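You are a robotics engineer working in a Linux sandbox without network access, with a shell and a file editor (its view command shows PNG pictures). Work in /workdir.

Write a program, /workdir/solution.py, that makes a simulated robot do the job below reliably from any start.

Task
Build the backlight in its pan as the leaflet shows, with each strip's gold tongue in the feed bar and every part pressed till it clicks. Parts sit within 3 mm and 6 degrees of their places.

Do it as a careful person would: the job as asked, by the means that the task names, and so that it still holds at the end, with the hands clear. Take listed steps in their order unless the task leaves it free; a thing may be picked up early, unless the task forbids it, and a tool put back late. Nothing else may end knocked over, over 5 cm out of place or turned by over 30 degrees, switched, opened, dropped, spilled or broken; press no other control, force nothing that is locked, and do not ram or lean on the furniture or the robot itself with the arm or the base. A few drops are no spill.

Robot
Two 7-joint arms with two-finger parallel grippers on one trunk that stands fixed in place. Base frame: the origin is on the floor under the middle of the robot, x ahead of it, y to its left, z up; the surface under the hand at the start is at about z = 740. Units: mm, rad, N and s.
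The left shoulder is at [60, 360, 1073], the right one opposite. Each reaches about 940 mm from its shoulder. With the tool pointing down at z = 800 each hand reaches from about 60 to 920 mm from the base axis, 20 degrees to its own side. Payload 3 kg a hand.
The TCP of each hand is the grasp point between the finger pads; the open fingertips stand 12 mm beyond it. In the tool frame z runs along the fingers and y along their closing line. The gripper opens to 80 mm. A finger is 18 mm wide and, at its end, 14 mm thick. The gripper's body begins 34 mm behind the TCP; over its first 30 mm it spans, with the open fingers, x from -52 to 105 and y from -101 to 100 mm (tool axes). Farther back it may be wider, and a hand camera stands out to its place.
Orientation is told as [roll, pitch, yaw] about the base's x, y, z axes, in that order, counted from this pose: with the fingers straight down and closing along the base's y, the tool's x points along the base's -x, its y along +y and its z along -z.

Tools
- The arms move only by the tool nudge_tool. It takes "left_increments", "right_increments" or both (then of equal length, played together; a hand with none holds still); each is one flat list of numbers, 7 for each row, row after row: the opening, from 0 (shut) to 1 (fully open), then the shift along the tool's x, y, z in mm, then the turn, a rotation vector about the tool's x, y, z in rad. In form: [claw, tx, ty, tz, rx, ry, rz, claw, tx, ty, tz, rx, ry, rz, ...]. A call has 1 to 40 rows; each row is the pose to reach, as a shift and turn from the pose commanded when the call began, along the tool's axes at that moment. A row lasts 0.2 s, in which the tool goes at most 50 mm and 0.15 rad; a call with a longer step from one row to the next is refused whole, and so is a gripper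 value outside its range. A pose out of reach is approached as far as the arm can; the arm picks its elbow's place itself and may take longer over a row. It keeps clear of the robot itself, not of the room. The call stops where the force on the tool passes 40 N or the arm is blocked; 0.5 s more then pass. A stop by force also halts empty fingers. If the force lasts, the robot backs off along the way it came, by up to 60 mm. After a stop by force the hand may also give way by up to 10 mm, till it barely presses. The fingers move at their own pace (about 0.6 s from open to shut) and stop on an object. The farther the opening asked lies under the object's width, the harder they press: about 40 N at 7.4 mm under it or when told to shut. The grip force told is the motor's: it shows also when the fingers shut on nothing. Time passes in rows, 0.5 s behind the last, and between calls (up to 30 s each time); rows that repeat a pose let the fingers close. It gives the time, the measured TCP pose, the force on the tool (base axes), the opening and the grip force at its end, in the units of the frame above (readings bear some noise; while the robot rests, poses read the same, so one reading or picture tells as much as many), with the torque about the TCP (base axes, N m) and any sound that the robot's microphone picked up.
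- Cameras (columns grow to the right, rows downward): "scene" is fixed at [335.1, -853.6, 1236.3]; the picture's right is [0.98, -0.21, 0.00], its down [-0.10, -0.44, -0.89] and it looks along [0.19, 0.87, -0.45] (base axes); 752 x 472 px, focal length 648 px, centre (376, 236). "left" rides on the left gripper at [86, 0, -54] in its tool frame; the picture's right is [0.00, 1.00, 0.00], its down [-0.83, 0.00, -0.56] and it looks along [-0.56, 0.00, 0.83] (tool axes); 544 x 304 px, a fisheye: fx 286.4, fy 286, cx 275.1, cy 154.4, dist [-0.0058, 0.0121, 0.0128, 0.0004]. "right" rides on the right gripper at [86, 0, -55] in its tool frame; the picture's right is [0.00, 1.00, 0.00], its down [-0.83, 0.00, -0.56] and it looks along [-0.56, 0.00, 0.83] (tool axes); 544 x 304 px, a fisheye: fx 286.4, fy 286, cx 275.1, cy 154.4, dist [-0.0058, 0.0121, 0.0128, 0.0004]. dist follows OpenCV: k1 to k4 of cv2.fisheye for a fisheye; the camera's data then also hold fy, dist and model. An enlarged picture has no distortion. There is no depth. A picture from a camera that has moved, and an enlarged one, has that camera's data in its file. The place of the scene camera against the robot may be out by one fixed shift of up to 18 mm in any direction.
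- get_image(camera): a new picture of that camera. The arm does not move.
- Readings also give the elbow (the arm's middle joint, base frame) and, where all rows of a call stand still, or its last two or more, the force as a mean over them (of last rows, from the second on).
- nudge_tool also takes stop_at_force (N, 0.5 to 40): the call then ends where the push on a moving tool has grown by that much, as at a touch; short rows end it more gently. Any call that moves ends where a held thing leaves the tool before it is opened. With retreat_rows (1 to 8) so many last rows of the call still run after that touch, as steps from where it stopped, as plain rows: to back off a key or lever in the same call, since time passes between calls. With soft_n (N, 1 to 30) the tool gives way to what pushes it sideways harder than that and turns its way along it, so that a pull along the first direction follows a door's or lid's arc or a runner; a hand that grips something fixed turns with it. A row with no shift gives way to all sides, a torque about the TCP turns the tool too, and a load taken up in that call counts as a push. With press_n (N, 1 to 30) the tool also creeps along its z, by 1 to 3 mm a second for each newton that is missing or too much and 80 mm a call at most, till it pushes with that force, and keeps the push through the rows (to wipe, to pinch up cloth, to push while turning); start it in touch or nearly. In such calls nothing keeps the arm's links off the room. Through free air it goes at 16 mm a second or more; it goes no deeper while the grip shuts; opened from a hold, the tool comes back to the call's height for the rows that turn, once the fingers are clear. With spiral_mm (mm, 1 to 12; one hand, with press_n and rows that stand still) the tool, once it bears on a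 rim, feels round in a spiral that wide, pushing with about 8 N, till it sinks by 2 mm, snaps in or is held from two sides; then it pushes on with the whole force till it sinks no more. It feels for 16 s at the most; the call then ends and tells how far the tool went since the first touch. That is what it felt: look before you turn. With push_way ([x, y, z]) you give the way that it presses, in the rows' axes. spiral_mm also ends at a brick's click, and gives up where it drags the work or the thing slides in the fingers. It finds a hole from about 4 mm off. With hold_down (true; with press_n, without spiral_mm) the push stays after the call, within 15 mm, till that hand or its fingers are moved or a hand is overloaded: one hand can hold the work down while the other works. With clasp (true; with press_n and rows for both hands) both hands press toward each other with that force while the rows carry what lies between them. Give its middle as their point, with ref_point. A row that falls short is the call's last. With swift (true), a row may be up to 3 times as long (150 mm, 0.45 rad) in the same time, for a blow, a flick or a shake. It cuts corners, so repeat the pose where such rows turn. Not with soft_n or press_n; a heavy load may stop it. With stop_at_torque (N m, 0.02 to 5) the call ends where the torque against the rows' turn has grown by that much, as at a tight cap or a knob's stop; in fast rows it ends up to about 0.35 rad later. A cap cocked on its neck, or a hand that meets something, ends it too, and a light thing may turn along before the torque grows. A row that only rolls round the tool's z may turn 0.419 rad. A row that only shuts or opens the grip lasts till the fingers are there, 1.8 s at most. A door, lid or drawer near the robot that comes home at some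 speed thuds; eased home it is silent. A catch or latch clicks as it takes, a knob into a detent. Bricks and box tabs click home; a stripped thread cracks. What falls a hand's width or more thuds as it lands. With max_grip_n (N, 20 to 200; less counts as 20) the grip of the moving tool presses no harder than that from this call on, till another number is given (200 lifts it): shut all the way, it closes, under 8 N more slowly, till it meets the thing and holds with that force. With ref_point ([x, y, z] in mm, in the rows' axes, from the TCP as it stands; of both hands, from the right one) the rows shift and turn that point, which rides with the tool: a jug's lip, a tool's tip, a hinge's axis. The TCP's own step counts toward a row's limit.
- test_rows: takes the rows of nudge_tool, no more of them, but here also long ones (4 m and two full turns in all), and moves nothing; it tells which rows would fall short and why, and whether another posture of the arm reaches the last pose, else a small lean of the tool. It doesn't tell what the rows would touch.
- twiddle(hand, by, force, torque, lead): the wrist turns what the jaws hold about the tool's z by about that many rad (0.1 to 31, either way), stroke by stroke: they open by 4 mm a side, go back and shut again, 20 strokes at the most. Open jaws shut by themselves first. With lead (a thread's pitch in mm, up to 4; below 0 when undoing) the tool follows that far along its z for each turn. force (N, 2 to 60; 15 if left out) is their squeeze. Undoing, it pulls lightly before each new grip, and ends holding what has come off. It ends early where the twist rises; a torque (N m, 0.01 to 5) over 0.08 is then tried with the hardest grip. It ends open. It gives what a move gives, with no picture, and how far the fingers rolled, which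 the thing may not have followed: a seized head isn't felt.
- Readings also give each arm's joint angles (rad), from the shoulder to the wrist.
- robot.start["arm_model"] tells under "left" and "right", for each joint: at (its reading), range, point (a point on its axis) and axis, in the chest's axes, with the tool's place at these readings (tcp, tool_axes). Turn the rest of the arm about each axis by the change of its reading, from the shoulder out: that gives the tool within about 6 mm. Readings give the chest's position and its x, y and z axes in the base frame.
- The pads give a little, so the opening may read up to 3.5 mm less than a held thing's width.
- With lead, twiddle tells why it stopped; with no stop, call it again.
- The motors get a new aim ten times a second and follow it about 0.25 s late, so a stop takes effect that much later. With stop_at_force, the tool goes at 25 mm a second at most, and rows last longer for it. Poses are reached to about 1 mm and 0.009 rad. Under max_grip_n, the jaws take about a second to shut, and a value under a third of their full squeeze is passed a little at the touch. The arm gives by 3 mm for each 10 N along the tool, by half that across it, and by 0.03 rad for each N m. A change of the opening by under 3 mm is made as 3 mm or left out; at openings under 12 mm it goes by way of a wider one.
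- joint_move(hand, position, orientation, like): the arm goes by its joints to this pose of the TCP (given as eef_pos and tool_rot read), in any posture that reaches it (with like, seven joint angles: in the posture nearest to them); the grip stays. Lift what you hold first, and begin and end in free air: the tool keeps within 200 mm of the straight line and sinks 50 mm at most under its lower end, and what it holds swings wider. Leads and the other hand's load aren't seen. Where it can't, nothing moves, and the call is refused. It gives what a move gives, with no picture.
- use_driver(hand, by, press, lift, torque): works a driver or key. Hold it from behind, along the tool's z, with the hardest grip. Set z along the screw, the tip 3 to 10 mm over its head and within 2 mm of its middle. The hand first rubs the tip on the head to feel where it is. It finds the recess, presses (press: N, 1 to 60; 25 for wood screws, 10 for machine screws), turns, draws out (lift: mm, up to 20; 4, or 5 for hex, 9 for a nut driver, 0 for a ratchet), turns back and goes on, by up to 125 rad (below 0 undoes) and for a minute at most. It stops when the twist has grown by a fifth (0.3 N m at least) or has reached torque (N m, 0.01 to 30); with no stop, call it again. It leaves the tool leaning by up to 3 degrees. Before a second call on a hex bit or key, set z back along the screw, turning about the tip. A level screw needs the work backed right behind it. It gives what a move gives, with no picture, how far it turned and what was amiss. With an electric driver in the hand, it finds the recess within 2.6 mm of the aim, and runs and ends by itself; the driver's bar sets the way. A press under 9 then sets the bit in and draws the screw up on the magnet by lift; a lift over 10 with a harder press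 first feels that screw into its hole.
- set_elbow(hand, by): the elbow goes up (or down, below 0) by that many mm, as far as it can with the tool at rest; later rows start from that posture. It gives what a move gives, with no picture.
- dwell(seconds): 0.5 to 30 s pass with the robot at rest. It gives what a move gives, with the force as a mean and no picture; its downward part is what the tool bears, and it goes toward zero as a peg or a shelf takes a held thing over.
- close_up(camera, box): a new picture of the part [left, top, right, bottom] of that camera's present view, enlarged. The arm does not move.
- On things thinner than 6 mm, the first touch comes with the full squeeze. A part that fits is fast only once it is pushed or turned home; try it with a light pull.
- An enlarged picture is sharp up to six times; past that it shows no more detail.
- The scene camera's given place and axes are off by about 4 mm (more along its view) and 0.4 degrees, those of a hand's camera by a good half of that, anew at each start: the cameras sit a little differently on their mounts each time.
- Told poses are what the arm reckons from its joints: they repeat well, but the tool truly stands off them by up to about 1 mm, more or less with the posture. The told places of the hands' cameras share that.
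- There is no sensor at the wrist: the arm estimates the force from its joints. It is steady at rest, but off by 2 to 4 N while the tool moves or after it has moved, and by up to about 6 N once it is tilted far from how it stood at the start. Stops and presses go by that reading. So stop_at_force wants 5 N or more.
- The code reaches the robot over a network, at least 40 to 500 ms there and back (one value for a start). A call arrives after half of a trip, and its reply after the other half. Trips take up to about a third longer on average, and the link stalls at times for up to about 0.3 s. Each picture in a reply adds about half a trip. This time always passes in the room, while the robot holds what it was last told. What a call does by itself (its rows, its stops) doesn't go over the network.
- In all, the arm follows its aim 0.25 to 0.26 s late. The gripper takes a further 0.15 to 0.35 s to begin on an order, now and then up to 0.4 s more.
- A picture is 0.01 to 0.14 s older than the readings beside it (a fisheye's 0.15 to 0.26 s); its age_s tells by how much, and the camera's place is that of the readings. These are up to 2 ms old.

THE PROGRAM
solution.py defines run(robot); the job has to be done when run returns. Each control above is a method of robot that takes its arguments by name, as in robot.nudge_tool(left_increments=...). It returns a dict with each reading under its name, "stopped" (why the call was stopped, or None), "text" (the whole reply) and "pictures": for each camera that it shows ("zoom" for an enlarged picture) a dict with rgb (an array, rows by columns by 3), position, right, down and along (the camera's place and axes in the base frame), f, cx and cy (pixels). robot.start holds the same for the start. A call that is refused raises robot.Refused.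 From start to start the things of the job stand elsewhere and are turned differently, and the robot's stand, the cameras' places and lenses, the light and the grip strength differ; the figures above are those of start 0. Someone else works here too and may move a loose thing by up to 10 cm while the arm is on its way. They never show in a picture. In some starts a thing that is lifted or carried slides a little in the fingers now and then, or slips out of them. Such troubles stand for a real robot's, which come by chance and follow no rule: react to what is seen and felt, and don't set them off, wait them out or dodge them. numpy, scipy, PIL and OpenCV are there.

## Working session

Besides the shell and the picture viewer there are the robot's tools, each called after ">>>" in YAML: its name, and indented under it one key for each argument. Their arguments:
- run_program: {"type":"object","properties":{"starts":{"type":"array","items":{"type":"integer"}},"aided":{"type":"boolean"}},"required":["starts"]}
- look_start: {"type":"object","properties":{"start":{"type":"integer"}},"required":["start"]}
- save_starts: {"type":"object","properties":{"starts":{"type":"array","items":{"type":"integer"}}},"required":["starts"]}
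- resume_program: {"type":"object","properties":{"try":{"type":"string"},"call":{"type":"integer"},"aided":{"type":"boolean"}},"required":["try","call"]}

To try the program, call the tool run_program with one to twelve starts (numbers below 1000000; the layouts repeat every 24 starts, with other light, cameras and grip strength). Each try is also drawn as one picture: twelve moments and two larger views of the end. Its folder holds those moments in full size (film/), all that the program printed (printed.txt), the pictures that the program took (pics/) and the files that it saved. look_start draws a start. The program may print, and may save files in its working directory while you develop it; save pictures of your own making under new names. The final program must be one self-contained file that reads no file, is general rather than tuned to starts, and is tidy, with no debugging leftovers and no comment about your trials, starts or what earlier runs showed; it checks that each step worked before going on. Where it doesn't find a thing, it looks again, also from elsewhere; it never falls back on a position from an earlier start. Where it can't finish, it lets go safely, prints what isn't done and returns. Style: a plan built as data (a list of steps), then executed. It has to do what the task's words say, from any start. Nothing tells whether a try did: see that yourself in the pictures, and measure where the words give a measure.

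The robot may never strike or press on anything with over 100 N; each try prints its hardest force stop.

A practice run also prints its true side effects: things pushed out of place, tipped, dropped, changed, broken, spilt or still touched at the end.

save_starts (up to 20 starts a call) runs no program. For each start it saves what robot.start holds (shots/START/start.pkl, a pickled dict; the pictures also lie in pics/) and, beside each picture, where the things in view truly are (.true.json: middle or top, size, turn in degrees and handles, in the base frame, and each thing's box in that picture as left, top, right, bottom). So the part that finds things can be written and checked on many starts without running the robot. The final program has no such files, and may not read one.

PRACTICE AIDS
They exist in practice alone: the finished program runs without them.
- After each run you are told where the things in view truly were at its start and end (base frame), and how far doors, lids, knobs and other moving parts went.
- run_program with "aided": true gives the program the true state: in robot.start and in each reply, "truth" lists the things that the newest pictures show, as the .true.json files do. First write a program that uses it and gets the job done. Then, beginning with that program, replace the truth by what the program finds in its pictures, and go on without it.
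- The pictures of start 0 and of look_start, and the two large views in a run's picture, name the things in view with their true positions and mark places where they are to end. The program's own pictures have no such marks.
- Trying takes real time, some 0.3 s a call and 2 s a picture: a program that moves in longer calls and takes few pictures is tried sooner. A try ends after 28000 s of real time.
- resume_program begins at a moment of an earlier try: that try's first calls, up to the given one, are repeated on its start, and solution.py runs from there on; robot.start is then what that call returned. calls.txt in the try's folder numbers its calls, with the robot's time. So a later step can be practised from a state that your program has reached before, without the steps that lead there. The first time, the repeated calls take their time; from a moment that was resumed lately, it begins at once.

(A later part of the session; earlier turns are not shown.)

```bash
cd /workdir && sed -n 1401,1800p solution.py
```

```text
        pads, pose = arm.pose @ frame((0, 0, -8)), arm.pose @ inv(carry.grip)
        view = arm.look(pose[:3, 3] if kind is PIN else None, 28)
        shape = kind.held_shape or kind.shape
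        if carry.is_askew:
            slides = [frame((0, 0, z), roll=roll) for roll in (0.3, -0.3, 0) for z in (0, 3, -3)]
            terms = (0.5, 0.5, 2, 0.15, 0.03, 0), (3, 2, 1), pads
        elif kind is PIN:
            slides = [frame(z * pose[:3, 2] @ pads[:3, :3]) for z in (0, -3, -6)]
            terms = (0, 0, 1.5, 0, 0, 0), (3, 2, 1)
        else:
            slides = [frame((x, 0, z), pitch=pitch) for x in (0, 5, -5) for pitch in (0, 0.08, -0.08, 0.2, -0.2)
                      for z in (0, -3, -6)]
            terms = (2, 0.3, 2, 0.005, 0.04, 0.015), (3, 2, 1, 0.6), pads
        fits = (fit(shape, pads @ slide @ inv(pads) @ pose, [view], *terms) for slide in slides)
        found, share = best_fit(fits, 0.8 if kind in (BAR, STRIP) else 0.65)
        if share < 0.33:
            raise Trouble(f"the {kind.name} is not rightly in the fingers")
        carry.grip = inv(found) @ arm.pose
        view.hide(found, kind.solids)
        return view

    def bring(self, aside=(0, 0, 0)):
        self.use(self.carry.arm)
        self.tried.append(self.carry.put)
        self.hover(self.carry.arm, shifted(self.carry.put, aside), 15, load=[self.carry.load])

    def thread_in(self, seat):
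        """Dips one end of the held rail into the pan, slides it to the side wall there, levels it and lowers it."""
        arm, grip = self.carry.arm, self.carry.grip
        end = np.sign(grip[0, 3])
        start, *way = (seat @ frame((end * x, 0, z), pitch=end * dip) @ grip for x, z, dip in THREADING)
        arm.settle(start)
        arm.move(*(arm.aim @ inv(start) @ pose for pose in way), stride=1.5, stop_at_force=25)
        arm.feel_down(THREADING[-1][1] - RAIL.let_go_between[0], 7)
        return (arm.pose - seat @ grip)[2, 3]

    def set_down(self, measure_seat, aside=(0, 0, 0)):
        """Brings the part over its seat, lines it up by sight and lowers it till it is in."""
        carry, arm, kind = self.carry, self.carry.arm, self.carry.part.kind
        lowest, highest = kind.let_go_between
        self.bring(aside)
        over, least = arm.aim, np.inf
        for miss in MISSES:
            seat = measure_seat(self.measure_hold())
            yaw, _, roll = angles(carry.grip)
            entry = tipped_in(seat, carry.grip, yaw, roll=-roll) if carry.is_askew else seat
            aim = entry @ carry.grip @ frame((*miss, 0))
            height = self.thread_in(aim @ inv(carry.grip)) if kind is RAIL else arm.lower(aim, lowest, force=10)
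            if height < highest:
                carry.goal = seat
                return
            arm.move(raised(arm.aim, (over - arm.aim)[2, 3]), over, stride=8, rest=2)
            least = min(least, height)
        if kind is RAIL and least > 7:  # the wall never entered a slot
            self.roll_rail(PI)
            raise Trouble("the end rail lay upside down")
        raise Trouble(f"the {kind.name} does not go into its seat")

    def lay_down(self):
        """Brings the part to its goal, lowers it till it bears, and lets go."""
        self.bring()
        self.carry.arm.lower(self.carry.put, -0.5)
        self.let_go()

    def let_go(self):
        arm, part = self.carry.arm, self.carry.part
        part.pose, self.carry = self.carry.goal, None
        arm.set_fingers(max(part.kind.width, arm.width + 1) + 3)
        arm.move(raised(arm.aim, 24), stride=8)

    def put_back(self):
        """Returns what a hand still holds to where it came from or, if that has failed, lowers it where it is."""
        carry = self.carry
        if carry is not None and carry.arm.holds:
            failed_before, carry.goal = carry.goal is carry.part.pose, carry.part.pose
            if failed_before:
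                carry.arm.feel_down((carry.arm.pose - self.pan)[2, 3], 7, stride=9)
            if failed_before or norm((carry.arm.pose - carry.pick)[:3, 3]) < 5:
                self.let_go()
            else:
                self.lay_down()
        self.carry = None

    def listen(self):
        """Forgets the clicks heard so far."""
        for arm in self.arms:
            arm.heard_click = False

    def press_home(self, part, yaw):
        """Presses on a part with the shut fingertips, harder each time, till its click has been heard."""
        over = frame(apply(part.pose, part.kind.press_at) + (0, 0, 8 + FINGERTIP), yaw)
        arm = self.handiest(over)
        self.travel(arm, raised(over, 12), opening=0)
        for force in (24, 30, 35):
            arm.settle(over, 0.7)
            start = arm.aim
            arm.feel_down(8 + 0.7 * force, force, 0.85)
            height = arm.pose[2, 3] - over[2, 3] + 8
            arm.move(start, stride=10)
            if abs(height) > 3.5:
                raise Trouble(f"the {part.kind.name} does not lie in its seat")
            if any(each.heard_click for each in self.arms):
                return
        raise Trouble(f"the {part.kind.name} did not click home")

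    def open_spots(self, pin):
        """Poses on the mat, one for each heading, in which a lying pin has room for an upright and a leaning hand."""
        def awkwardness(spot):
            hands = [spot @ frame((2, 0, 16), pitch=lean) for lean in (0, 0.8)]
            gap = norm(obstacles - spot[:3, 3], axis=1).min()
            return (max(self.crowding(hand, 40, obstacles) for hand in hands) + max(30 - gap, 0) / 3
                    + min(max(map(arm.strain, hands)) for arm in self.arms) + norm((spot - pin.pose)[:3, 3]) / 150)

        obstacles = self.obstacles(but=pin)
        best = [min((self.pan @ frame((x, y, 0), heading) for x in (-160, -145, -130) for y in range(-280, 281, 15)),
                    key=awkwardness) for heading in ROUND[::3]]
        return sorted(best, key=awkwardness)[:3]

    def sweep_clear(self, pin):
        """Sweeps a pin along its channel, by its upper side, if no finger fits between it and an empty socket."""
        place = apply(inv(self.pan), (pin.pose @ PIN_MIDDLE)[:3, 3])
        socket = min(SOCKETS[-self.missing(PIN):], key=lambda top: norm(top - place))
        x, y, z = place - socket
        shift = np.clip(socket[1] + np.copysign(44, y), -124, 108) - place[1]
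        if abs(x) > 14 or z > 0 or shift * np.sign(y) < 6:
            return False
        start = self.pan @ frame(socket + (x / 2, y, 0.3 + FINGERTIP))
        carry = Carry(self.handiest(start), pin, inv(pin.pose) @ start, shifted(pin.pose, shift * self.pan[:3, 1]))
        self.reach_round(carry)
        carry.arm.move(carry.arm.aim @ frame((0, shift, 0)), stride=2, stop_at_force=10)
        carry.arm.move(raised(carry.arm.aim, 24), stride=8)
        pin.pose, pin.inspected = carry.goal, False
        return True

    def stand_up(self, pins, limit):
        """Brings a fallen pin upright into a holder or, if that costs more than `limit`, lays it out in the open."""
        def seat_seen(view):
            holder = min(empty, key=lambda pose: norm((pose - carry.goal)[:3, 3]))
            seen, share = fit(HOLDER_SHAPE, holder, [view], (1, 1.5, 1, 0, 0, 0))
            if share < 0.3:
                raise Trouble("no holder is to be seen under the pin")
            return seen @ inv(holder) @ carry.goal

        empty = [pose for pose in (self.pan @ frame(top) for top in HOLDERS)
                 if all(norm((part.bulk - pose[:3, 3])[:, :2], axis=1).min() > 12 for part in self.loose)]
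        carry = self.choose(pins, functools.partial(holder_seats, empty), limit)
        if carry is not None:
            self.pick_up(carry)
            self.set_down(seat_seen)
            self.let_go()
        else:
            carries = (self.choose([pin], functools.partial(lying_poses, self.open_spots(pin))) for pin in pins)
            carry = next(filter(None, carries), None)
            if carry is None:
                raise Trouble("no hand gets at the fallen pin")
            self.pick_up(carry)
            self.lay_down()
        carry.part.inspected = False

    def standing_pins(self):
        """The pins that stand, each seen from near. A fallen one is stood up if it lies in the pan or is the last."""
        for limit in (20, 25, TOUCH, TOUCH, TOUCH, TOUCH):
            while unseen := [pin for pin in self.parts(PIN) if not pin.inspected]:
                self.inspect_pin(min(unseen, key=lambda pin: norm((pin.pose - self.active.pose)[:3, 3])))
            due = list(filter(self.over_pan, self.parts(PIN))) or self.parts(PIN)
            standing = [pin for pin in due if not pin.fallen]
            if standing or not due:
                return standing
            if not self.sweep_clear(due[0]):
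                self.stand_up(due, limit)
        raise Trouble("the fallen pin does not stay upright")

    def hand_over(self, turn):
        """Holds out a part whose top is turned away from the hand by `turn`; the other hand takes it from its top."""
        given, kind = self.carry, self.carry.part.kind
        giver, taker = sorted(self.arms, key=lambda arm: arm is not given.arm)
        heading = frame(yaw=PI * (given.grip[0, 0] < 0))
        offered = MEETING @ frame(roll=giver.sign * turn / 2) @ heading
        held_at = (heading @ given.grip)[0, 3]
        grip = heading @ frame((held_at - np.copysign(48 if turn == PI else 85, held_at), 0, kind.grips[0][2, 3]))
        self.travel(giver, offered @ given.grip, load=[given.load])
        ahead = shifted(MEETING, (90, 320 * taker.sign, -20))  # reaching out first keeps the elbow on top
        taker.move(ahead, offered @ raised(grip, 150), offered @ raised(grip, 50), rest=2, opening=kind.width + 20)
        taker.move(giver.pose @ inv(given.grip) @ grip, stride=5, rest=2, stop_at_force=15)
        taker.set_fingers(0)
        if not kind.width - 4 < taker.width < kind.width + 2:
            taker.set_fingers(kind.width + 20)
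            raise Trouble(f"the {kind.name} was not handed over")
        self.carry = replace(given, arm=taker, grip=grip)
        giver.set_fingers(kind.width + 10)
        giver.move(giver.aim @ frame((0, 0, 120)))

    def turn_face_up(self):
        """Passes a bar or strip from hand to hand till it is held from its top."""
        part = self.carry.part
        faces_away = part.on_edge and self.carry.grip[2, 1] * self.carry.arm.sign > 0
        if faces_away:  # the other hand only gets at its back
            self.carry.grip = OVERTURN @ self.carry.grip
            self.hand_over(PI / 2)
            self.carry.grip = OVERTURN @ self.carry.grip
        self.hand_over(PI if faces_away or part.overturned else PI / 2)

    def lay_out(self):
        """Lays the held part where it is easily taken: a bar or strip across the pan, a rail on the strips' rests."""
        carry = self.carry
        spot = self.pan @ frame({BAR: (0, 38, 11.3), STRIP: (0, 38, 26),
                                 RAIL: (7, 196 * carry.arm.sign, 12)}[carry.part.kind])
        turn = angles(spot @ carry.grip)[0] - carry.arm.easy_yaw(spot)
        carry.goal = spot @ frame(yaw=PI * (np.cos(turn) < 0))
        carry.part.pose = carry.goal.copy()
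        self.lay_down()

    def roll_rail(self, turn):
        """Gives the held rail a quarter or half turn about its length and lays it out."""
        carry, axis = self.carry, frame(RAIL_BODY.mean(0))
        roll = -carry.arm.sign * np.sign(carry.grip[0, 0]) * turn
        carry.grip = axis @ frame(roll=roll) @ inv(axis) @ carry.grip
        carry.part.pose = carry.part.pose @ axis @ frame(roll=-roll) @ inv(axis)
        self.hand_over(turn)
        self.lay_out()

    def shove_out(self, rail):
        """Pushes a rail along its length till its end stands out, if no finger fits between it and the pan."""
        x, y, _ = apply(inv(self.pan) @ rail.pose, RAIL_BODY).T
        if 150 < abs(y).min() < 171 and abs(y).max() < 195 and x.min() < -70:
            start = self.pan @ frame((x.min() - 15, 183 * np.sign(y[0]), 6 + FINGERTIP))
            arm = self.handiest(start)
            self.hover(arm, start, 20, opening=0)
            if arm.lower(start) > 2.5:
                raise Trouble("the fingers met something on their way down before the end rail")
            arm.move(arm.aim @ frame((-59 - x.min(), 0, 0)), stride=5, stop_at_force=10)
            arm.move(raised(arm.aim @ frame((-3, 0, 0)), 30), stride=10)
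            raise Trouble("the end rail lay too close to the pan")

    def lay_flat(self, parts):
        """Lays out one of the long parts that are canted, on edge, overturned or hemmed in."""
        def held_out(grip):
            return [MEETING @ inv(grip)]

        if parts[0].kind is RAIL and not self.choose(parts, held_out, TOUCH):
            self.shove_out(parts[0])
        carry = self.choose(parts, held_out)
        if carry is None:
            raise Trouble(f"no hand gets at the {parts[0].kind.name}")
        self.pick_up(carry)
        if carry.part.overturned or carry.part.on_edge:
            self.turn_face_up()
        self.lay_out()
        return carry.part

    def next_parts(self, kind):
        """The parts to choose from: what lies in the pan or on top of others has to go first."""
        if kind is PIN:
            return self.standing_pins()
        ranks = {part: part.bulk[:, 2].mean() + 12 * self.over_pan(part) for part in self.parts(kind)}
        return [part for part, rank in ranks.items() if rank > max(ranks.values()) - 4]

    def prepare(self, step):
        """How a part gets to the seat of a step; where none lies ready for that, one is first made ready."""
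        parts, seats = self.next_parts(step.kind), functools.partial(seats_for, step.kind, self.pan @ step.seat)
        if not parts:
            raise Trouble(f"no {step.kind.name} is to be seen")
        if step.kind is PIN:
            carry = self.choose(parts, seats)
        else:
            carry = (self.choose([part for part in parts if not part.cant], seats, TOUCH)
                     or self.choose([self.lay_flat(parts)], seats))
        if carry is None:
            raise Trouble(f"no hand gets the {step.kind.name} to its seat")
        return carry

    def set_in(self, step):
        """Fetches a part and leaves it lying in its seat."""
        def seat_seen(view):
            pan = self.refit_pan([view], (1.5, 1.5, 0.4, 0, 0, 0.004), (2.5, 1.5, 1, 0.6), frame(view.hand_pose[:3, 3]))
            return (self.pan if pan is None else pan) @ seat

        carry = self.prepare(step)
        self.pick_up(carry)
        if step.kind is RAIL and carry.arm.width < RAIL.width - 1.4:
            self.roll_rail(PI / 2)
            raise Trouble("the end rail lay on its side")
        seat = inv(self.pan) @ carry.goal
        self.listen()
        self.set_down(seat_seen, step.aside)
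        self.let_go()
        return carry.part, angles(carry.put)[0]

    def install(self, step):
        self.listen()
        lying = [part for part in self.parts(step.kind) if lies_in(part, self.pan @ step.seat)]
        part, yaw = (lying[0], 0) if lying else self.set_in(step)
        self.press_home(part, yaw)
        self.loose.remove(part)
        self.done.append(step)
        self.tried = []

    def achieve(self, step):
        """Tries a step till it is done; after a mishap the hand is emptied and the bench looked over anew."""
        for attempt in range(ATTEMPTS):
            try:
                self.put_back()
                self.get_bearings()
                if attempt or not self.loose:
                    self.survey(max(attempt - 1, 0))
                self.install(step)
                return True
            except self.mishaps as mishap:
                print(f"{step}: {mishap}")
        return False

    def retire(self):
        """Lets go and takes the hands clear."""
        for action in (self.put_back, self.put_back, *[functools.partial(self.use, None)] * 2):
            try:
                action()
            except self.mishaps as mishap:
                print(mishap)


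def run(robot):
    job = Job(robot, PLAN)
    undone = list(itertools.dropwhile(job.achieve, PLAN))
    job.retire()
    print("Not done: " + "; ".join(map(str, undone)) if undone else "Every part has clicked home.")
```

>>> run_program:
  starts: [359,360,361,362,363,364,365,366,367,368,369,373]
  aided: false

```text
start 359: the program ran to its end; ended at 729 s after 374 calls; force stops 0; side effects: none; picture: runs/064_start359/film.png
truly, at the start (base frame, mm): green feed bar middle [419.0, -10.0, 769.0], turned 0.0 degrees; short light strip middle [589.0, 54.0, 768.0], turned 0.0 degrees; short light strip middle [589.0, 100.0, 768.0], turned -180.0 degrees; short light strip middle [589.0, 146.0, 768.0], turned 0.0 degrees; short light strip middle [589.0, -334.0, 768.0], turned -180.0 degrees; white support pin middle [384.0, -315.0, 763.0], turned -165.0 degrees; white support pin middle [387.0, -410.0, 763.0], turned -78.0 degrees; white support pin middle [451.0, -89.0, 763.0], turned 31.0 degrees; white support pin middle [430.0, -417.0, 763.0], turned 164.0 degrees; white support pin middle [412.0, -293.0, 763.0], turned 7.0 degrees; black end rail middle [587.0, -382.0, 758.0], turned -90.0 degrees; black end rail middle [587.0, -428.0, 758.0], turned -90.0 degrees; green polish jar middle [422.0, 212.0, 769.0], turned -90.0 degrees; red screen brush middle [418.0, 272.0, 785.0], turned -90.0 degrees; blue screen spray middle [422.0, -490.0, 795.0], turned -90.0 degrees; backlight pan middle [585.0, -140.0, 765.0], turned -90.0 degrees
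truly, at the end (base frame, mm): green feed bar middle [585.0, -13.0, 765.0], turned -90.0 degrees; short light strip middle [513.0, -141.0, 768.0], turned -90.0 degrees; short light strip middle [657.0, -141.0, 768.0], turned -90.0 degrees; short light strip middle [561.0, -141.0, 768.0], turned -90.0 degrees; short light strip middle [609.0, -141.0, 768.0], turned -90.0 degrees; white support pin middle [633.0, -224.0, 768.0], turned -167.0 degrees; white support pin middle [585.0, -144.0, 768.0], turned -32.0 degrees; white support pin middle [633.0, -64.0, 768.0], turned 46.0 degrees; white support pin middle [537.0, -224.0, 768.0], turned 44.0 degrees; white support pin middle [537.0, -64.0, 768.0], turned -98.0 degrees; black end rail middle [585.0, 12.0, 776.0], turned -90.0 degrees; black end rail middle [585.0, -291.0, 776.0], turned -90.0 degrees; blue screen spray middle [422.0, -490.0, 795.0], turned -90.0 degrees; yellow swab tube middle [418.0, -548.0, 780.0], turned -90.0 degrees; grey replacement remote middle [487.0, 505.0, 749.0], turned 2.0 degrees; red screen brush middle [418.0, 272.0, 785.0], turned -90.0 degrees
Every part has clicked home.

start 360: the program ran to its end; ended at 583 s after 330 calls; force stops 0; side effects: none; picture: runs/064_start360/film.png
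truly, at the start (base frame, mm): green feed bar middle [469.0, 40.0, 769.0], turned 0.0 degrees; short light strip middle [639.0, 104.0, 768.0], turned 0.0 degrees; short light strip middle [639.0, 150.0, 768.0], turned -180.0 degrees; short light strip middle [639.0, 196.0, 768.0], turned 0.0 degrees; short light strip middle [639.0, -284.0, 768.0], turned -180.0 degrees; white support pin middle [450.0, -289.0, 760.0], turned -145.0 degrees; white support pin middle [503.0, 43.0, 763.0], turned 81.0 degrees; white support pin middle [443.0, -80.0, 763.0], turned 1.0 degrees; white support pin middle [512.0, -132.0, 763.0], turned 133.0 degrees; white support pin middle [472.0, -364.0, 763.0], turned -75.0 degrees; black end rail middle [637.0, -332.0, 758.0], turned -90.0 degrees; black end rail middle [637.0, -378.0, 758.0], turned -90.0 degrees; green polish jar middle [472.0, 262.0, 769.0], turned -90.0 degrees; red screen brush middle [468.0, 322.0, 785.0], turned -90.0 degrees; backlight pan middle [635.0, -90.0, 765.0], turned -90.0 degrees; blue screen spray middle [472.0, -440.0, 795.0], turned -90.0 degrees
truly, at the end (base frame, mm): green feed bar middle [635.0, 44.0, 766.0], turned -90.0 degrees; short light strip middle [639.0, 104.0, 768.0], turned 0.0 degrees; short light strip middle [639.0, 150.0, 768.0], turned -180.0 degrees; short light strip middle [639.0, 196.0, 768.0], turned 0.0 degrees; short light strip middle [639.0, -284.0, 768.0], turned -180.0 degrees; white support pin middle [450.0, -289.0, 760.0], turned -145.0 degrees; white support pin middle [503.0, 43.0, 763.0], turned 81.0 degrees; white support pin middle [443.0, -80.0, 763.0], turned 1.0 degrees; white support pin middle [512.0, -132.0, 763.0], turned 133.0 degrees;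 white support pin middle [472.0, -364.0, 763.0], turned -75.0 degrees; black end rail middle [637.0, -332.0, 758.0], turned -90.0 degrees; black end rail middle [637.0, -378.0, 758.0], turned -90.0 degrees; blue screen spray middle [472.0, -440.0, 795.0], turned -90.0 degrees; yellow swab tube middle [468.0, -498.0, 780.0], turned -90.0 degrees; red screen brush middle [468.0, 322.0, 785.0], turned -90.0 degrees; grey replacement remote middle [537.0, 555.0, 749.0], turned 2.0 degrees
feed bar at (0, 126) of the pan: the feed bar does not lie in its seat
feed bar at (0, 126) of the pan: the left arm was stopped in row 3 (left hand): the force on the tool changed by as much as was asked; the commanded pose now lies on the row's line, as far along as the tool got
feed bar at (0, 126) of the pan: the fingers met something on their way down to the feed bar
feed bar at (0, 126) of the pan: the fingers met something on their way down to the feed bar
feed bar at (0, 126) of the pan: the fingers met something on their way down to the feed bar
feed bar at (0, 126) of the pan: the fingers met something on their way down to the feed bar
feed bar at (0, 126) of the pan: the fingers met something on their way down to the feed bar
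feed bar at (0, 126) of the pan: the fingers met something on their way down to the feed bar
Not done: feed bar at (0, 126) of the pan; light strip at (72, -2) of the pan; light strip at (24, -2) of the pan; light strip at (-24, -2) of the pan; light strip at (-72, -2) of the pan; support pin at (48, 75) of the pan; support pin at (48, -85) of the pan; support pin at (0, -5) of the pan; support pin at (-48, 75) of the pan; support pin at (-48, -85) of the pan; end rail at (0, 152) of the pan; end rail at (0, -152) of the pan

start 361: the program ran to its end; ended at 694 s after 375 calls; force stops 0; side effects: none; picture: runs/064_start361/film.png
truly, at the start (base frame, mm): green feed bar middle [419.0, -10.0, 769.0], turned 0.0 degrees; short light strip middle [589.0, 54.0, 768.0], turned 0.0 degrees; short light strip middle [589.0, 100.0, 768.0], turned 180.0 degrees; short light strip middle [589.0, 146.0, 768.0], turned 0.0 degrees; short light strip middle [589.0, -334.0, 768.0], turned 180.0 degrees; white support pin middle [440.0, -133.0, 763.0], turned 5.0 degrees; white support pin middle [447.0, -371.0, 763.0], turned -178.0 degrees; white support pin middle [454.0, -232.0, 763.0], turned -103.0 degrees; white support pin middle [385.0, -51.0, 763.0], turned 92.0 degrees; white support pin middle [453.0, -191.0, 763.0], turned -60.0 degrees; black end rail middle [587.0, -382.0, 758.0], turned -90.0 degrees; black end rail middle [587.0, -428.0, 758.0], turned -90.0 degrees; green polish jar middle [422.0, 212.0, 769.0], turned -90.0 degrees; blue screen spray middle [422.0, -490.0, 795.0], turned -90.0 degrees; backlight pan middle [585.0, -140.0, 765.0], turned -90.0 degrees; red screen brush middle [418.0, 272.0, 785.0], turned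 -90.0 degrees
truly, at the end (base frame, mm): green feed bar middle [585.0, -14.0, 765.0], turned -90.0 degrees; short light strip middle [513.0, -142.0, 768.0], turned -90.0 degrees; short light strip middle [657.0, -142.0, 768.0], turned -90.0 degrees; short light strip middle [561.0, -142.0, 768.0], turned -90.0 degrees; short light strip middle [609.0, -142.0, 768.0], turned -90.0 degrees; white support pin middle [633.0, -65.0, 768.0], turned 6.0 degrees; white support pin middle [537.0, -225.0, 768.0], turned -134.0 degrees; white support pin middle [633.0, -225.0, 768.0], turned -103.0 degrees; white support pin middle [537.0, -65.0, 768.0], turned 94.0 degrees; white support pin middle [585.0, -145.0, 768.0], turned -60.0 degrees; black end rail middle [585.0, 12.0, 776.0], turned -90.0 degrees; black end rail middle [585.0, -291.0, 776.0], turned -90.0 degrees; blue screen spray middle [422.0, -490.0, 795.0], turned -90.0 degrees; yellow swab tube middle [418.0, -548.0, 780.0], turned -90.0 degrees; grey replacement remote middle [487.0, 505.0, 749.0], turned 2.0 degrees; red screen brush middle [418.0, 272.0, 785.0], turned -90.0 degrees
Every part has clicked home.

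start 362: the program ran to its end; ended at 1330 s after 621 calls; force stops 0; side effects: none; picture: runs/064_start362/film.png
truly, at the start (base frame, mm): green feed bar middle [319.0, 40.0, 769.0], turned 0.0 degrees; short light strip middle [489.0, 104.0, 768.0], turned 0.0 degrees; short light strip middle [489.0, 150.0, 768.0], turned 180.0 degrees; short light strip middle [489.0, 196.0, 768.0], turned 0.0 degrees; short light strip middle [489.0, -284.0, 768.0], turned 180.0 degrees; white support pin middle [288.0, -9.0, 763.0], turned -94.0 degrees; white support pin middle [359.0, -244.0, 763.0], turned -108.0 degrees; white support pin middle [375.0, -360.0, 763.0], turned 87.0 degrees; white support pin middle [350.0, -144.0, 763.0], turned 156.0 degrees; white support pin middle [266.0, -224.0, 746.0], turned 88.0 degrees; black end rail middle [487.0, -332.0, 758.0], turned -90.0 degrees; black end rail middle [565.0, -369.0, 758.0], turned 94.0 degrees; orange dust blower middle [632.0, -455.0, 792.0], turned -90.0 degrees; backlight pan middle [485.0, -90.0, 765.0], turned -90.0 degrees; green job board middle [557.0, -90.0, 752.0], turned -90.0 degrees; purple screen cloth middle [463.0, -500.0, 759.0], its own corners [[395.0, -409.0, 759.0], [468.0, -492.0, 741.0], [516.0, -546.0, 741.0], [491.0, -397.0, 740.0]], 24% lying open
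truly, at the end (base frame, mm): green feed bar middle [485.0, 36.0, 765.0], turned -90.0 degrees; short light strip middle [413.0, -91.0, 768.0], turned -90.0 degrees; short light strip middle [461.0, -91.0, 768.0], turned -90.0 degrees; short light strip middle [509.0, -92.0, 768.0], turned -90.0 degrees; short light strip middle [557.0, -92.0, 768.0], turned -90.0 degrees; white support pin middle [485.0, -95.0, 768.0], turned -79.0 degrees; white support pin middle [532.0, -175.0, 768.0], turned -108.0 degrees; white support pin middle [437.0, -14.0, 768.0], turned 72.0 degrees; white support pin middle [533.0, -15.0, 768.0], turned 156.0 degrees; white support pin middle [436.0, -174.0, 768.0], turned 67.0 degrees; black end rail middle [485.0, 62.0, 776.0], turned -90.0 degrees; black end rail middle [484.0, -241.0, 776.0], turned 90.0 degrees; blue screen spray middle [322.0, -440.0, 795.0], turned -90.0 degrees; yellow swab tube middle [318.0, -498.0, 780.0], turned -90.0 degrees; red screen brush middle [318.0, 322.0, 785.0], turned -90.0 degrees; grey replacement remote middle [387.0, 555.0, 749.0], turned 2.0 degrees
support pin at (-48, -85) of the pan: no support pin is to be seen
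support pin at (-48, -85) of the pan: no support pin is to be seen
support pin at (-48, -85) of the pan: no support pin is to be seen
Every part has clicked home.

start 363: the program ran to its end; ended at 1716 s after 776 calls; force stops 0; side effects: none; picture: runs/064_start363/film.png
truly, at the start (base frame, mm): green feed bar middle [319.0, 140.0, 769.0], turned 0.0 degrees; short light strip middle [489.0, 204.0, 768.0], turned 0.0 degrees; short light strip middle [489.0, 250.0, 768.0], turned 180.0 degrees; short light strip middle [489.0, 296.0, 768.0], turned 0.0 degrees; short light strip middle [489.0, -184.0, 768.0], turned 180.0 degrees; white support pin middle [358.0, 142.0, 763.0], turned -28.0 degrees; white support pin middle [334.0, 8.0, 763.0], turned -63.0 degrees; white support pin middle [345.0, -33.0, 763.0], turned 90.0 degrees; white support pin middle [292.0, -53.0, 763.0], turned 176.0 degrees; white support pin middle [364.0, -95.0, 763.0], turned -89.0 degrees; black end rail middle [487.0, -232.0, 758.0], turned -90.0 degrees; black end rail middle [487.0, -278.0, 758.0], turned -90.0 degrees; backlight leaflet middle [732.0, 10.0, 885.0], turned -90.0 degrees; screen care caddy middle [502.0, 435.0, 755.0], turned -90.0 degrees; orange dust blower middle [632.0, -355.0, 792.0], turned -90.0 degrees; green job board middle [557.0, 10.0, 752.0], turned -90.0 degrees
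truly, at the end (base frame, mm): green feed bar middle [485.0, 136.0, 765.0], turned 90.0 degrees; short light strip middle [413.0, 8.0, 768.0], turned -90.0 degrees; short light strip middle [509.0, 8.0, 768.0], turned -90.0 degrees; short light strip middle [557.0, 8.0, 768.0], turned -90.0 degrees; short light strip middle [461.0, 8.0, 768.0], turned -90.0 degrees; white support pin middle [533.0, 85.0, 768.0], turned -28.0 degrees; white support pin middle [411.0, 11.0, 772.0], turned -94.0 degrees; white support pin middle [533.0, -75.0, 768.0], turned 90.0 degrees; white support pin middle [485.0, 5.0, 768.0], turned 175.0 degrees; white support pin middle [437.0, 85.0, 768.0], turned -88.0 degrees; black end rail middle [487.0, -232.0, 758.0], turned -90.0 degrees; black end rail middle [487.0, -278.0, 758.0], turned -90.0 degrees; red screen brush middle [318.0, 422.0, 785.0], turned -90.0 degrees; yellow swab tube middle [318.0, -398.0, 780.0], turned -90.0 degrees; blue screen spray middle [322.0, -340.0, 795.0], turned -90.0 degrees; green polish jar middle [322.0, 362.0, 769.0], turned -90.0 degrees
support pin at (0, -5) of the pan: the left arm was stopped in row 9 (left hand): the held thing left the tool; the commanded pose is now the measured one
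support pin at (-48, -85) of the pan: no support pin is to be seen
support pin at (-48, -85) of the pan: no support pin is to be seen
support pin at (-48, -85) of the pan: no support pin is to be seen
support pin at (-48, -85) of the pan: no support pin is to be seen
support pin at (-48, -85) of the pan: no support pin is to be seen
support pin at (-48, -85) of the pan: no support pin is to be seen
support pin at (-48, -85) of the pan: no support pin is to be seen
support pin at (-48, -85) of the pan: no support pin is to be seen
Not done: support pin at (-48, -85) of the pan; end rail at (0, 152) of the pan; end rail at (0, -152) of the pan

start 364: the program ran to its end; ended at 751 s after 404 calls; force stops 0; side effects: none; picture: runs/064_start364/film.png
truly, at the start (base frame, mm): green feed bar middle [469.0, 140.0, 769.0], turned 0.0 degrees; short light strip middle [639.0, 204.0, 768.0], turned 0.0 degrees; short light strip middle [639.0, 250.0, 768.0], turned -180.0 degrees; short light strip middle [639.0, 296.0, 768.0], turned 0.0 degrees; short light strip middle [639.0, -184.0, 768.0], turned -180.0 degrees; white support pin middle [512.0, 163.0, 763.0], turned 22.0 degrees; white support pin middle [511.0, -58.0, 763.0], turned 63.0 degrees; white support pin middle [519.0, -258.0, 763.0], turned -65.0 degrees; white support pin middle [515.0, -96.0, 763.0], turned 37.0 degrees; white support pin middle [472.0, -133.0, 763.0], turned 84.0 degrees; black end rail middle [637.0, -232.0, 758.0], turned -90.0 degrees; black end rail middle [637.0, -278.0, 758.0], turned -90.0 degrees; green polish jar middle [472.0, 362.0, 769.0], turned -90.0 degrees; red screen brush middle [468.0, 422.0, 785.0], turned -90.0 degrees; orange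 dust blower middle [782.0, -355.0, 792.0], turned -90.0 degrees; blue screen spray middle [472.0, -340.0, 795.0], turned -90.0 degrees
truly, at the end (base frame, mm): green feed bar middle [635.0, 137.0, 765.0], turned 90.0 degrees; short light strip middle [563.0, 9.0, 768.0], turned -90.0 degrees; short light strip middle [659.0, 9.0, 768.0], turned -90.0 degrees; short light strip middle [707.0, 9.0, 768.0], turned -90.0 degrees; short light strip middle [611.0, 9.0, 768.0], turned -90.0 degrees; white support pin middle [683.0, 86.0, 768.0], turned 24.0 degrees; white support pin middle [635.0, 6.0, 768.0], turned 60.0 degrees; white support pin middle [587.0, 86.0, 768.0], turned -82.0 degrees; white support pin middle [683.0, -74.0, 768.0], turned 38.0 degrees; white support pin middle [587.0, -74.0, 768.0], turned -6.0 degrees; black end rail middle [635.0, 162.0, 776.0], turned -90.0 degrees; black end rail middle [635.0, -141.0, 776.0], turned -90.0 degrees; red screen brush middle [468.0, 422.0, 785.0], turned -90.0 degrees; yellow swab tube middle [468.0, -398.0, 780.0], turned -90.0 degrees; blue screen spray middle [472.0, -340.0, 795.0], turned -90.0 degrees; green polish jar middle [472.0, 362.0, 769.0], turned -90.0 degrees
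Every part has clicked home.

start 365: the program ran to its end; ended at 901 s after 380 calls; force stops 0; side effects: none; picture: runs/064_start365/film.png
truly, at the start (base frame, mm): green feed bar middle [469.0, 40.0, 769.0], turned 0.0 degrees; short light strip middle [639.0, 104.0, 768.0], turned 0.0 degrees; short light strip middle [639.0, 150.0, 768.0], turned 180.0 degrees; short light strip middle [639.0, 196.0, 768.0], turned 0.0 degrees; short light strip middle [639.0, -284.0, 768.0], turned 180.0 degrees; white support pin middle [540.0, -333.0, 763.0], turned 87.0 degrees; white support pin middle [568.0, -337.0, 763.0], turned 1.0 degrees; white support pin middle [508.0, -95.0, 763.0], turned -58.0 degrees; white support pin middle [491.0, -126.0, 763.0], turned -18.0 degrees; white support pin middle [437.0, -199.0, 763.0], turned -142.0 degrees; black end rail middle [684.0, -333.0, 758.0], turned 81.0 degrees; black end rail middle [637.0, -378.0, 758.0], turned -90.0 degrees; blue screen spray middle [472.0, -440.0, 795.0], turned -90.0 degrees; yellow swab tube middle [468.0, -498.0, 780.0], turned -90.0 degrees; green polish jar middle [472.0, 262.0, 769.0], turned -90.0 degrees; screen care caddy middle [652.0, 335.0, 755.0], turned -90.0 degrees
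truly, at the end (base frame, mm): green feed bar middle [635.0, 37.0, 765.0], turned -90.0 degrees; short light strip middle [563.0, -91.0, 768.0], turned -90.0 degrees; short light strip middle [611.0, -91.0, 768.0], turned -90.0 degrees; short light strip middle [659.0, -92.0, 768.0], turned -90.0 degrees; short light strip middle [707.0, -92.0, 768.0], turned -90.0 degrees; white support pin middle [587.0, -14.0, 768.0], turned 81.0 degrees; white support pin middle [586.0, -174.0, 768.0], turned 2.0 degrees; white support pin middle [683.0, -15.0, 768.0], turned -74.0 degrees; white support pin middle [682.0, -175.0, 768.0], turned -18.0 degrees; white support pin middle [635.0, -94.0, 768.0], turned -140.0 degrees; black end rail middle [635.0, 62.0, 776.0], turned 90.0 degrees; black end rail middle [634.0, -241.0, 776.0], turned -90.0 degrees; blue screen spray middle [472.0, -440.0, 795.0], turned -90.0 degrees; yellow swab tube middle [468.0, -498.0, 780.0], turned -90.0 degrees; red screen brush middle [468.0, 322.0, 785.0], turned -90.0 degrees; grey replacement remote middle [537.0, 555.0, 749.0], turned 2.0 degrees
Every part has clicked home.

start 366: the program ran to its end; ended at 846 s after 388 calls; force stops 0; side effects: none; picture: runs/064_start366/film.png
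truly, at the start (base frame, mm): green feed bar middle [419.0, 90.0, 769.0], turned 0.0 degrees; short light strip middle [589.0, 154.0, 768.0], turned 0.0 degrees; short light strip middle [589.0, 200.0, 768.0], turned 180.0 degrees; short light strip middle [589.0, 246.0, 768.0], turned 0.0 degrees; short light strip middle [589.0, -234.0, 768.0], turned 180.0 degrees; white support pin middle [466.0, -97.0, 763.0], turned 85.0 degrees; white support pin middle [387.0, 132.0, 763.0], turned -124.0 degrees; white support pin middle [386.0, -286.0, 763.0], turned 124.0 degrees; white support pin middle [406.0, -243.0, 763.0], turned 156.0 degrees; white support pin middle [391.0, 2.0, 763.0], turned -180.0 degrees; black end rail middle [587.0, -282.0, 758.0], turned -90.0 degrees; black end rail middle [500.0, -323.0, 758.0], turned -89.0 degrees; red screen brush middle [418.0, 372.0, 785.0], turned -90.0 degrees; green polish jar middle [422.0, 312.0, 769.0], turned -90.0 degrees; screen care caddy middle [602.0, 385.0, 755.0], turned -90.0 degrees; backlight pan middle [585.0, -40.0, 765.0], turned -90.0 degrees
truly, at the end (base frame, mm): green feed bar middle [585.0, 86.0, 765.0], turned -90.0 degrees; short light strip middle [513.0, -41.0, 768.0], turned -90.0 degrees; short light strip middle [609.0, -42.0, 768.0], turned -90.0 degrees; short light strip middle [657.0, -42.0, 768.0], turned -90.0 degrees; short light strip middle [561.0, -41.0, 768.0], turned -90.0 degrees; white support pin middle [633.0, 35.0, 768.0], turned 85.0 degrees; white support pin middle [537.0, 36.0, 768.0], turned -123.0 degrees; white support pin middle [585.0, -45.0, 768.0], turned 139.0 degrees; white support pin middle [537.0, -124.0, 768.0], turned -144.0 degrees;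 white support pin middle [633.0, -125.0, 768.0], turned -178.0 degrees; black end rail middle [585.0, 112.0, 776.0], turned -90.0 degrees; black end rail middle [585.0, -191.0, 776.0], turned -90.0 degrees; yellow swab tube middle [418.0, -448.0, 780.0], turned -90.0 degrees; blue screen spray middle [422.0, -390.0, 795.0], turned -90.0 degrees; red screen brush middle [418.0, 372.0, 785.0], turned -90.0 degrees; green polish jar middle [422.0, 312.0, 769.0], turned -90.0 degrees
Every part has clicked home.

start 367: the program ran to its end; ended at 762 s after 370 calls; force stops 0; side effects: none; picture: runs/064_start367/film.png
truly, at the start (base frame, mm): green feed bar middle [469.0, 140.0, 769.0], turned 0.0 degrees; short light strip middle [639.0, 204.0, 768.0], turned 0.0 degrees; short light strip middle [639.0, 250.0, 768.0], turned -180.0 degrees; short light strip middle [639.0, 296.0, 768.0], turned 0.0 degrees; short light strip middle [639.0, -184.0, 768.0], turned -180.0 degrees; white support pin middle [449.0, -66.0, 763.0], turned 67.0 degrees; white support pin middle [475.0, 26.0, 763.0], turned 157.0 degrees; white support pin middle [497.0, -73.0, 763.0], turned 103.0 degrees; white support pin middle [514.0, 50.0, 763.0], turned -106.0 degrees; white support pin middle [505.0, -103.0, 763.0], turned -24.0 degrees; black end rail middle [637.0, -232.0, 758.0], turned -90.0 degrees; black end rail middle [637.0, -278.0, 758.0], turned -90.0 degrees; red screen brush middle [468.0, 422.0, 785.0], turned -90.0 degrees; green polish jar middle [472.0, 362.0, 769.0], turned -90.0 degrees; blue screen spray middle [472.0, -340.0, 795.0], turned -90.0 degrees; purple screen cloth middle [613.0, -400.0, 759.0], its own corners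 [[545.0, -309.0, 759.0], [618.0, -391.0, 741.0], [666.0, -445.0, 741.0], [641.0, -297.0, 740.0]], 24% lying open
truly, at the end (base frame, mm): green feed bar middle [634.0, 137.0, 765.0], turned 90.0 degrees; short light strip middle [562.0, 9.0, 768.0], turned -90.0 degrees; short light strip middle [658.0, 9.0, 768.0], turned -90.0 degrees; short light strip middle [706.0, 9.0, 768.0], turned -90.0 degrees; short light strip middle [610.0, 9.0, 768.0], turned -90.0 degrees; white support pin middle [587.0, -74.0, 768.0], turned 82.0 degrees; white support pin middle [683.0, -74.0, 768.0], turned 156.0 degrees; white support pin middle [634.0, 6.0, 768.0], turned 132.0 degrees; white support pin middle [682.0, 86.0, 768.0], turned -104.0 degrees; white support pin middle [586.0, 86.0, 768.0], turned -25.0 degrees; black end rail middle [634.0, 162.0, 776.0], turned -90.0 degrees; black end rail middle [635.0, -141.0, 776.0], turned -90.0 degrees; red screen brush middle [468.0, 422.0, 785.0], turned -90.0 degrees; yellow swab tube middle [468.0, -398.0, 780.0], turned -90.0 degrees; blue screen spray middle [472.0, -340.0, 795.0], turned -90.0 degrees; green polish jar middle [472.0, 362.0, 769.0], turned -90.0 degrees
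Every part has clicked home.

start 368: the program ran to its end; ended at 685 s after 371 calls; force stops 0; side effects: none; picture: runs/064_start368/film.png
truly, at the start (base frame, mm): green feed bar middle [319.0, 90.0, 769.0], turned 0.0 degrees; short light strip middle [489.0, 154.0, 768.0], turned 0.0 degrees; short light strip middle [489.0, 200.0, 768.0], turned -180.0 degrees; short light strip middle [489.0, 246.0, 768.0], turned 0.0 degrees; short light strip middle [489.0, -234.0, 768.0], turned -180.0 degrees; white support pin middle [341.0, -54.0, 763.0], turned -9.0 degrees; white support pin middle [326.0, -196.0, 763.0], turned 31.0 degrees; white support pin middle [363.0, -129.0, 763.0], turned -18.0 degrees; white support pin middle [285.0, -178.0, 763.0], turned 58.0 degrees; white support pin middle [362.0, -158.0, 763.0], turned -87.0 degrees; black end rail middle [487.0, -282.0, 758.0], turned -90.0 degrees; black end rail middle [487.0, -328.0, 758.0], turned -90.0 degrees; screen care caddy middle [502.0, 385.0, 755.0], turned -90.0 degrees; backlight leaflet middle [732.0, -40.0, 885.0], turned -90.0 degrees; caddy leaflet middle [747.0, 490.0, 873.0], turned -90.0 degrees; orange dust blower middle [632.0, -405.0, 792.0], turned -90.0 degrees
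truly, at the end (base frame, mm): green feed bar middle [484.0, 86.0, 765.0], turned -90.0 degrees; short light strip middle [412.0, -42.0, 768.0], turned -90.0 degrees; short light strip middle [508.0, -42.0, 768.0], turned -90.0 degrees; short light strip middle [556.0, -41.0, 768.0], turned -90.0 degrees; short light strip middle [460.0, -42.0, 768.0], turned -90.0 degrees; white support pin middle [532.0, 36.0, 768.0], turned -8.0 degrees; white support pin middle [533.0, -124.0, 768.0], turned -29.0 degrees; white support pin middle [436.0, 35.0, 768.0], turned -17.0 degrees; white support pin middle [437.0, -125.0, 768.0], turned 58.0 degrees; white support pin middle [484.0, -45.0, 768.0], turned -118.0 degrees; black end rail middle [484.0, 112.0, 776.0], turned -90.0 degrees; black end rail middle [485.0, -191.0, 776.0], turned 90.0 degrees; yellow swab tube middle [318.0, -448.0, 780.0], turned -90.0 degrees; blue screen spray middle [322.0, -390.0, 795.0], turned -90.0 degrees; red screen brush middle [318.0, 372.0, 785.0], turned -90.0 degrees; purple screen cloth middle [463.0, -450.0, 759.0], its own corners [[395.0, -359.0, 759.0], [468.0, -441.0, 741.0], [516.0, -495.0, 741.0], [492.0, -347.0, 740.0]], 24% lying open
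Every part has clicked home.

start 369: the program ran to its end; ended at 543 s after 266 calls; force stops 0; side effects: none; picture: runs/064_start369/film.png
truly, at the start (base frame, mm): green feed bar middle [519.0, 190.0, 769.0], turned 0.0 degrees; short light strip middle [689.0, 254.0, 768.0], turned 0.0 degrees; short light strip middle [689.0, 300.0, 768.0], turned 180.0 degrees; short light strip middle [689.0, 346.0, 768.0], turned 0.0 degrees; short light strip middle [689.0, -134.0, 768.0], turned 180.0 degrees; white support pin middle [554.0, -37.0, 763.0], turned 97.0 degrees; white support pin middle [546.0, -83.0, 763.0], turned -39.0 degrees; white support pin middle [488.0, 25.0, 763.0], turned -128.0 degrees; white support pin middle [536.0, -188.0, 763.0], turned 76.0 degrees; white support pin middle [565.0, -221.0, 763.0], turned -11.0 degrees; black end rail middle [685.0, -172.0, 758.0], turned 83.0 degrees; black end rail middle [696.0, -228.0, 758.0], turned -94.0 degrees; green polish jar middle [522.0, 412.0, 769.0], turned -90.0 degrees; red screen brush middle [518.0, 472.0, 785.0], turned -90.0 degrees; blue screen spray middle [522.0, -290.0, 795.0], turned -90.0 degrees; yellow swab tube middle [518.0, -348.0, 780.0], turned -90.0 degrees
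truly, at the end (base frame, mm): green feed bar middle [686.0, 199.0, 763.0], turned 90.0 degrees; short light strip middle [689.0, 254.0, 768.0], turned 0.0 degrees; short light strip middle [689.0, 300.0, 768.0], turned 180.0 degrees; short light strip middle [689.0, 346.0, 768.0], turned 0.0 degrees; short light strip middle [689.0, -134.0, 768.0], turned 180.0 degrees; white support pin middle [554.0, -37.0, 763.0], turned 97.0 degrees; white support pin middle [546.0, -83.0, 763.0], turned -39.0 degrees; white support pin middle [488.0, 25.0, 763.0], turned -128.0 degrees; white support pin middle [536.0, -188.0, 763.0], turned 76.0 degrees; white support pin middle [565.0, -221.0, 763.0], turned -11.0 degrees; black end rail middle [685.0, -172.0, 758.0], turned 83.0 degrees; black end rail middle [696.0, -228.0, 758.0], turned -94.0 degrees; red screen brush middle [518.0, 472.0, 785.0], turned -90.0 degrees; green polish jar middle [522.0, 412.0, 769.0], turned -90.0 degrees; yellow swab tube middle [518.0, -348.0, 780.0], turned -90.0 degrees; blue screen spray middle [522.0, -290.0, 795.0], turned -90.0 degrees
feed bar at (0, 126) of the pan: the feed bar does not lie in its seat
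feed bar at (0, 126) of the pan: the feed bar is no longer where it was seen
feed bar at (0, 126) of the pan: the feed bar is no longer where it was seen
feed bar at (0, 126) of the pan: the fingers met something on their way down to the feed bar
feed bar at (0, 126) of the pan: the fingers met something on their way down to the feed bar
feed bar at (0, 126) of the pan: the fingers met something on their way down to the feed bar
feed bar at (0, 126) of the pan: the feed bar is no longer where it was seen
feed bar at (0, 126) of the pan: the feed bar is no longer where it was seen
Not done: feed bar at (0, 126) of the pan; light strip at (72, -2) of the pan; light strip at (24, -2) of the pan; light strip at (-24, -2) of the pan; light strip at (-72, -2) of the pan; support pin at (48, 75) of the pan; support pin at (48, -85) of the pan; support pin at (0, -5) of the pan; support pin at (-48, 75) of the pan; support pin at (-48, -85) of the pan; end rail at (0, 152) of the pan; end rail at (0, -152) of the pan

start 373: the program ran to its end; ended at 825 s after 441 calls; force stops 0; side effects: none; picture: runs/064_start373/film.png
truly, at the start (base frame, mm): green feed bar middle [519.0, 40.0, 769.0], turned 0.0 degrees; short light strip middle [689.0, 104.0, 768.0], turned 0.0 degrees; short light strip middle [689.0, 150.0, 768.0], turned 180.0 degrees; short light strip middle [689.0, 196.0, 768.0], turned 0.0 degrees; short light strip middle [689.0, -284.0, 768.0], turned 180.0 degrees; white support pin middle [543.0, -339.0, 763.0], turned 23.0 degrees; white support pin middle [543.0, -149.0, 763.0], turned 107.0 degrees; white support pin middle [554.0, -375.0, 763.0], turned -3.0 degrees; white support pin middle [514.0, -92.0, 763.0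], turned 95.0 degrees; white support pin middle [469.0, -316.0, 746.0], turned -147.0 degrees; black end rail middle [687.0, -332.0, 758.0], turned -90.0 degrees; black end rail middle [687.0, -378.0, 758.0], turned -90.0 degrees; blue screen spray middle [522.0, -440.0, 795.0], turned -90.0 degrees; yellow swab tube middle [518.0, -498.0, 780.0], turned -90.0 degrees; green polish jar middle [522.0, 262.0, 769.0], turned -90.0 degrees; red screen brush middle [518.0, 322.0, 785.0], turned -90.0 degrees
truly, at the end (base frame, mm): green feed bar middle [685.0, 36.0, 765.0], turned 90.0 degrees; short light strip middle [613.0, -92.0, 768.0], turned -90.0 degrees; short light strip middle [661.0, -92.0, 768.0], turned -90.0 degrees; short light strip middle [709.0, -92.0, 768.0], turned -90.0 degrees; short light strip middle [757.0, -92.0, 768.0], turned -90.0 degrees; white support pin middle [733.0, -175.0, 768.0], turned -6.0 degrees; white support pin middle [733.0, -15.0, 768.0], turned 107.0 degrees; white support pin middle [637.0, -15.0, 768.0], turned -34.0 degrees; white support pin middle [685.0, -95.0, 768.0], turned 140.0 degrees; white support pin middle [637.0, -175.0, 768.0], turned -2.0 degrees; black end rail middle [685.0, 61.0, 776.0], turned -90.0 degrees; black end rail middle [685.0, -242.0, 776.0], turned -90.0 degrees; yellow swab tube middle [518.0, -498.0, 780.0], turned -90.0 degrees; blue screen spray middle [522.0, -440.0, 795.0], turned -90.0 degrees; red screen brush middle [518.0, 322.0, 785.0], turned -90.0 degrees; grey replacement remote middle [587.0, 555.0, 749.0], turned 2.0 degrees
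Every part has clicked home.
```

```bash
cd /workdir && cat shp.py && sed -n 1,70p runs/064_start360/calls.txt | cut -c1-260 && ls runs/064_start360/pics | head -60
```

```text
import glob,cv2,numpy as np,sys
run=sys.argv[1]; W=int(sys.argv[2]); F=sorted(glob.glob(f'/workdir/runs/{run.replace("_","_start")}/pics/*.png'))
ims=[]
for i in map(int,sys.argv[3:]):
    im=cv2.resize(cv2.imread(F[i])[::-1,::-1],(W,W*11//13)); cv2.putText(im,f'{i}:'+F[i].split('/')[-1][:3],(5,25),0,.7,(0,255,255),2); ims.append(im)
while len(ims)%3: ims.append(0*im)
cv2.imwrite('/workdir/pics/a.png',np.vstack([np.hstack(ims[k:k+3]) for k in range(0,len(ims),3)]))
1 2.8 s nudge_tool
2 5.6 s nudge_tool
3 8.8 s nudge_tool
4 9.1 s close_up
5 13.7 s nudge_tool
6 13.9 s close_up
7 18.4 s nudge_tool
8 18.5 s close_up
9 22.0 s nudge_tool
10 22.1 s close_up
11 25.6 s nudge_tool
12 25.8 s close_up
13 31.2 s nudge_tool
14 36.0 s nudge_tool
15 36.2 s close_up
16 40.7 s nudge_tool
17 40.8 s close_up
18 44.3 s nudge_tool
19 44.4 s close_up
20 48.0 s nudge_tool
21 48.1 s close_up
22 52.0 s nudge_tool
23 52.2 s close_up
24 54.9 s nudge_tool
25 55.0 s close_up
26 57.5 s nudge_tool
27 57.6 s close_up
28 60.0 s nudge_tool
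29 60.1 s close_up
30 62.8 s nudge_tool
31 62.9 s close_up
32 67.0 s nudge_tool
33 70.3 s nudge_tool
34 70.4 s close_up
35 73.1 s nudge_tool
36 73.2 s close_up
37 75.7 s nudge_tool
38 75.9 s close_up
39 78.2 s nudge_tool
40 78.3 s close_up
41 81.0 s nudge_tool
42 81.1 s close_up
43 96.0 s test_rows
44 101.0 s nudge_tool
45 101.2 s close_up
46 102.5 s nudge_tool
47 103.7 s nudge_tool
48 105.0 s nudge_tool
49 106.2 s nudge_tool
50 108.4 s nudge_tool
51 109.7 s nudge_tool
52 110.9 s nudge_tool
53 112.1 s nudge_tool
54 113.4 s nudge_tool
55 115.2 s nudge_tool
56 117.0 s nudge_tool
57 118.9 s nudge_tool
58 123.3 s nudge_tool
59 123.4 s close_up
60 124.8 s nudge_tool
61 126.1 s nudge_tool
62 127.3 s nudge_tool
63 128.6 s nudge_tool
64 131.2 s nudge_tool
65 132.4 s nudge_tool
66 133.7 s nudge_tool
67 134.9 s nudge_tool
68 136.1 s nudge_tool
69 137.6 s nudge_tool
70 139.6 s nudge_tool
000_left.json
000_left.png
000_right.json
000_right.png
000_scene.json
000_scene.png
005_zoom.json
005_zoom.png
008_zoom.json
008_zoom.png
010_zoom.json
010_zoom.png
013_zoom.json
013_zoom.png
015_zoom.json
015_zoom.png
019_zoom.json
019_zoom.png
022_zoom.json
022_zoom.png
024_zoom.json
024_zoom.png
027_zoom.json
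027_zoom.png
029_zoom.json
029_zoom.png
032_zoom.json
032_zoom.png
034_zoom.json
034_zoom.png
037_zoom.json
037_zoom.png
039_zoom.json
039_zoom.png
043_zoom.json
043_zoom.png
046_zoom.json
046_zoom.png
048_zoom.json
048_zoom.png
051_zoom.json
051_zoom.png
053_zoom.json
053_zoom.png
057_zoom.json
057_zoom.png
075_zoom.json
075_zoom.png
089_zoom.json
089_zoom.png
103_zoom.json
103_zoom.png
106_zoom.json
106_zoom.png
108_zoom.json
108_zoom.png
110_zoom.json
110_zoom.png
112_zoom.json
112_zoom.png
```

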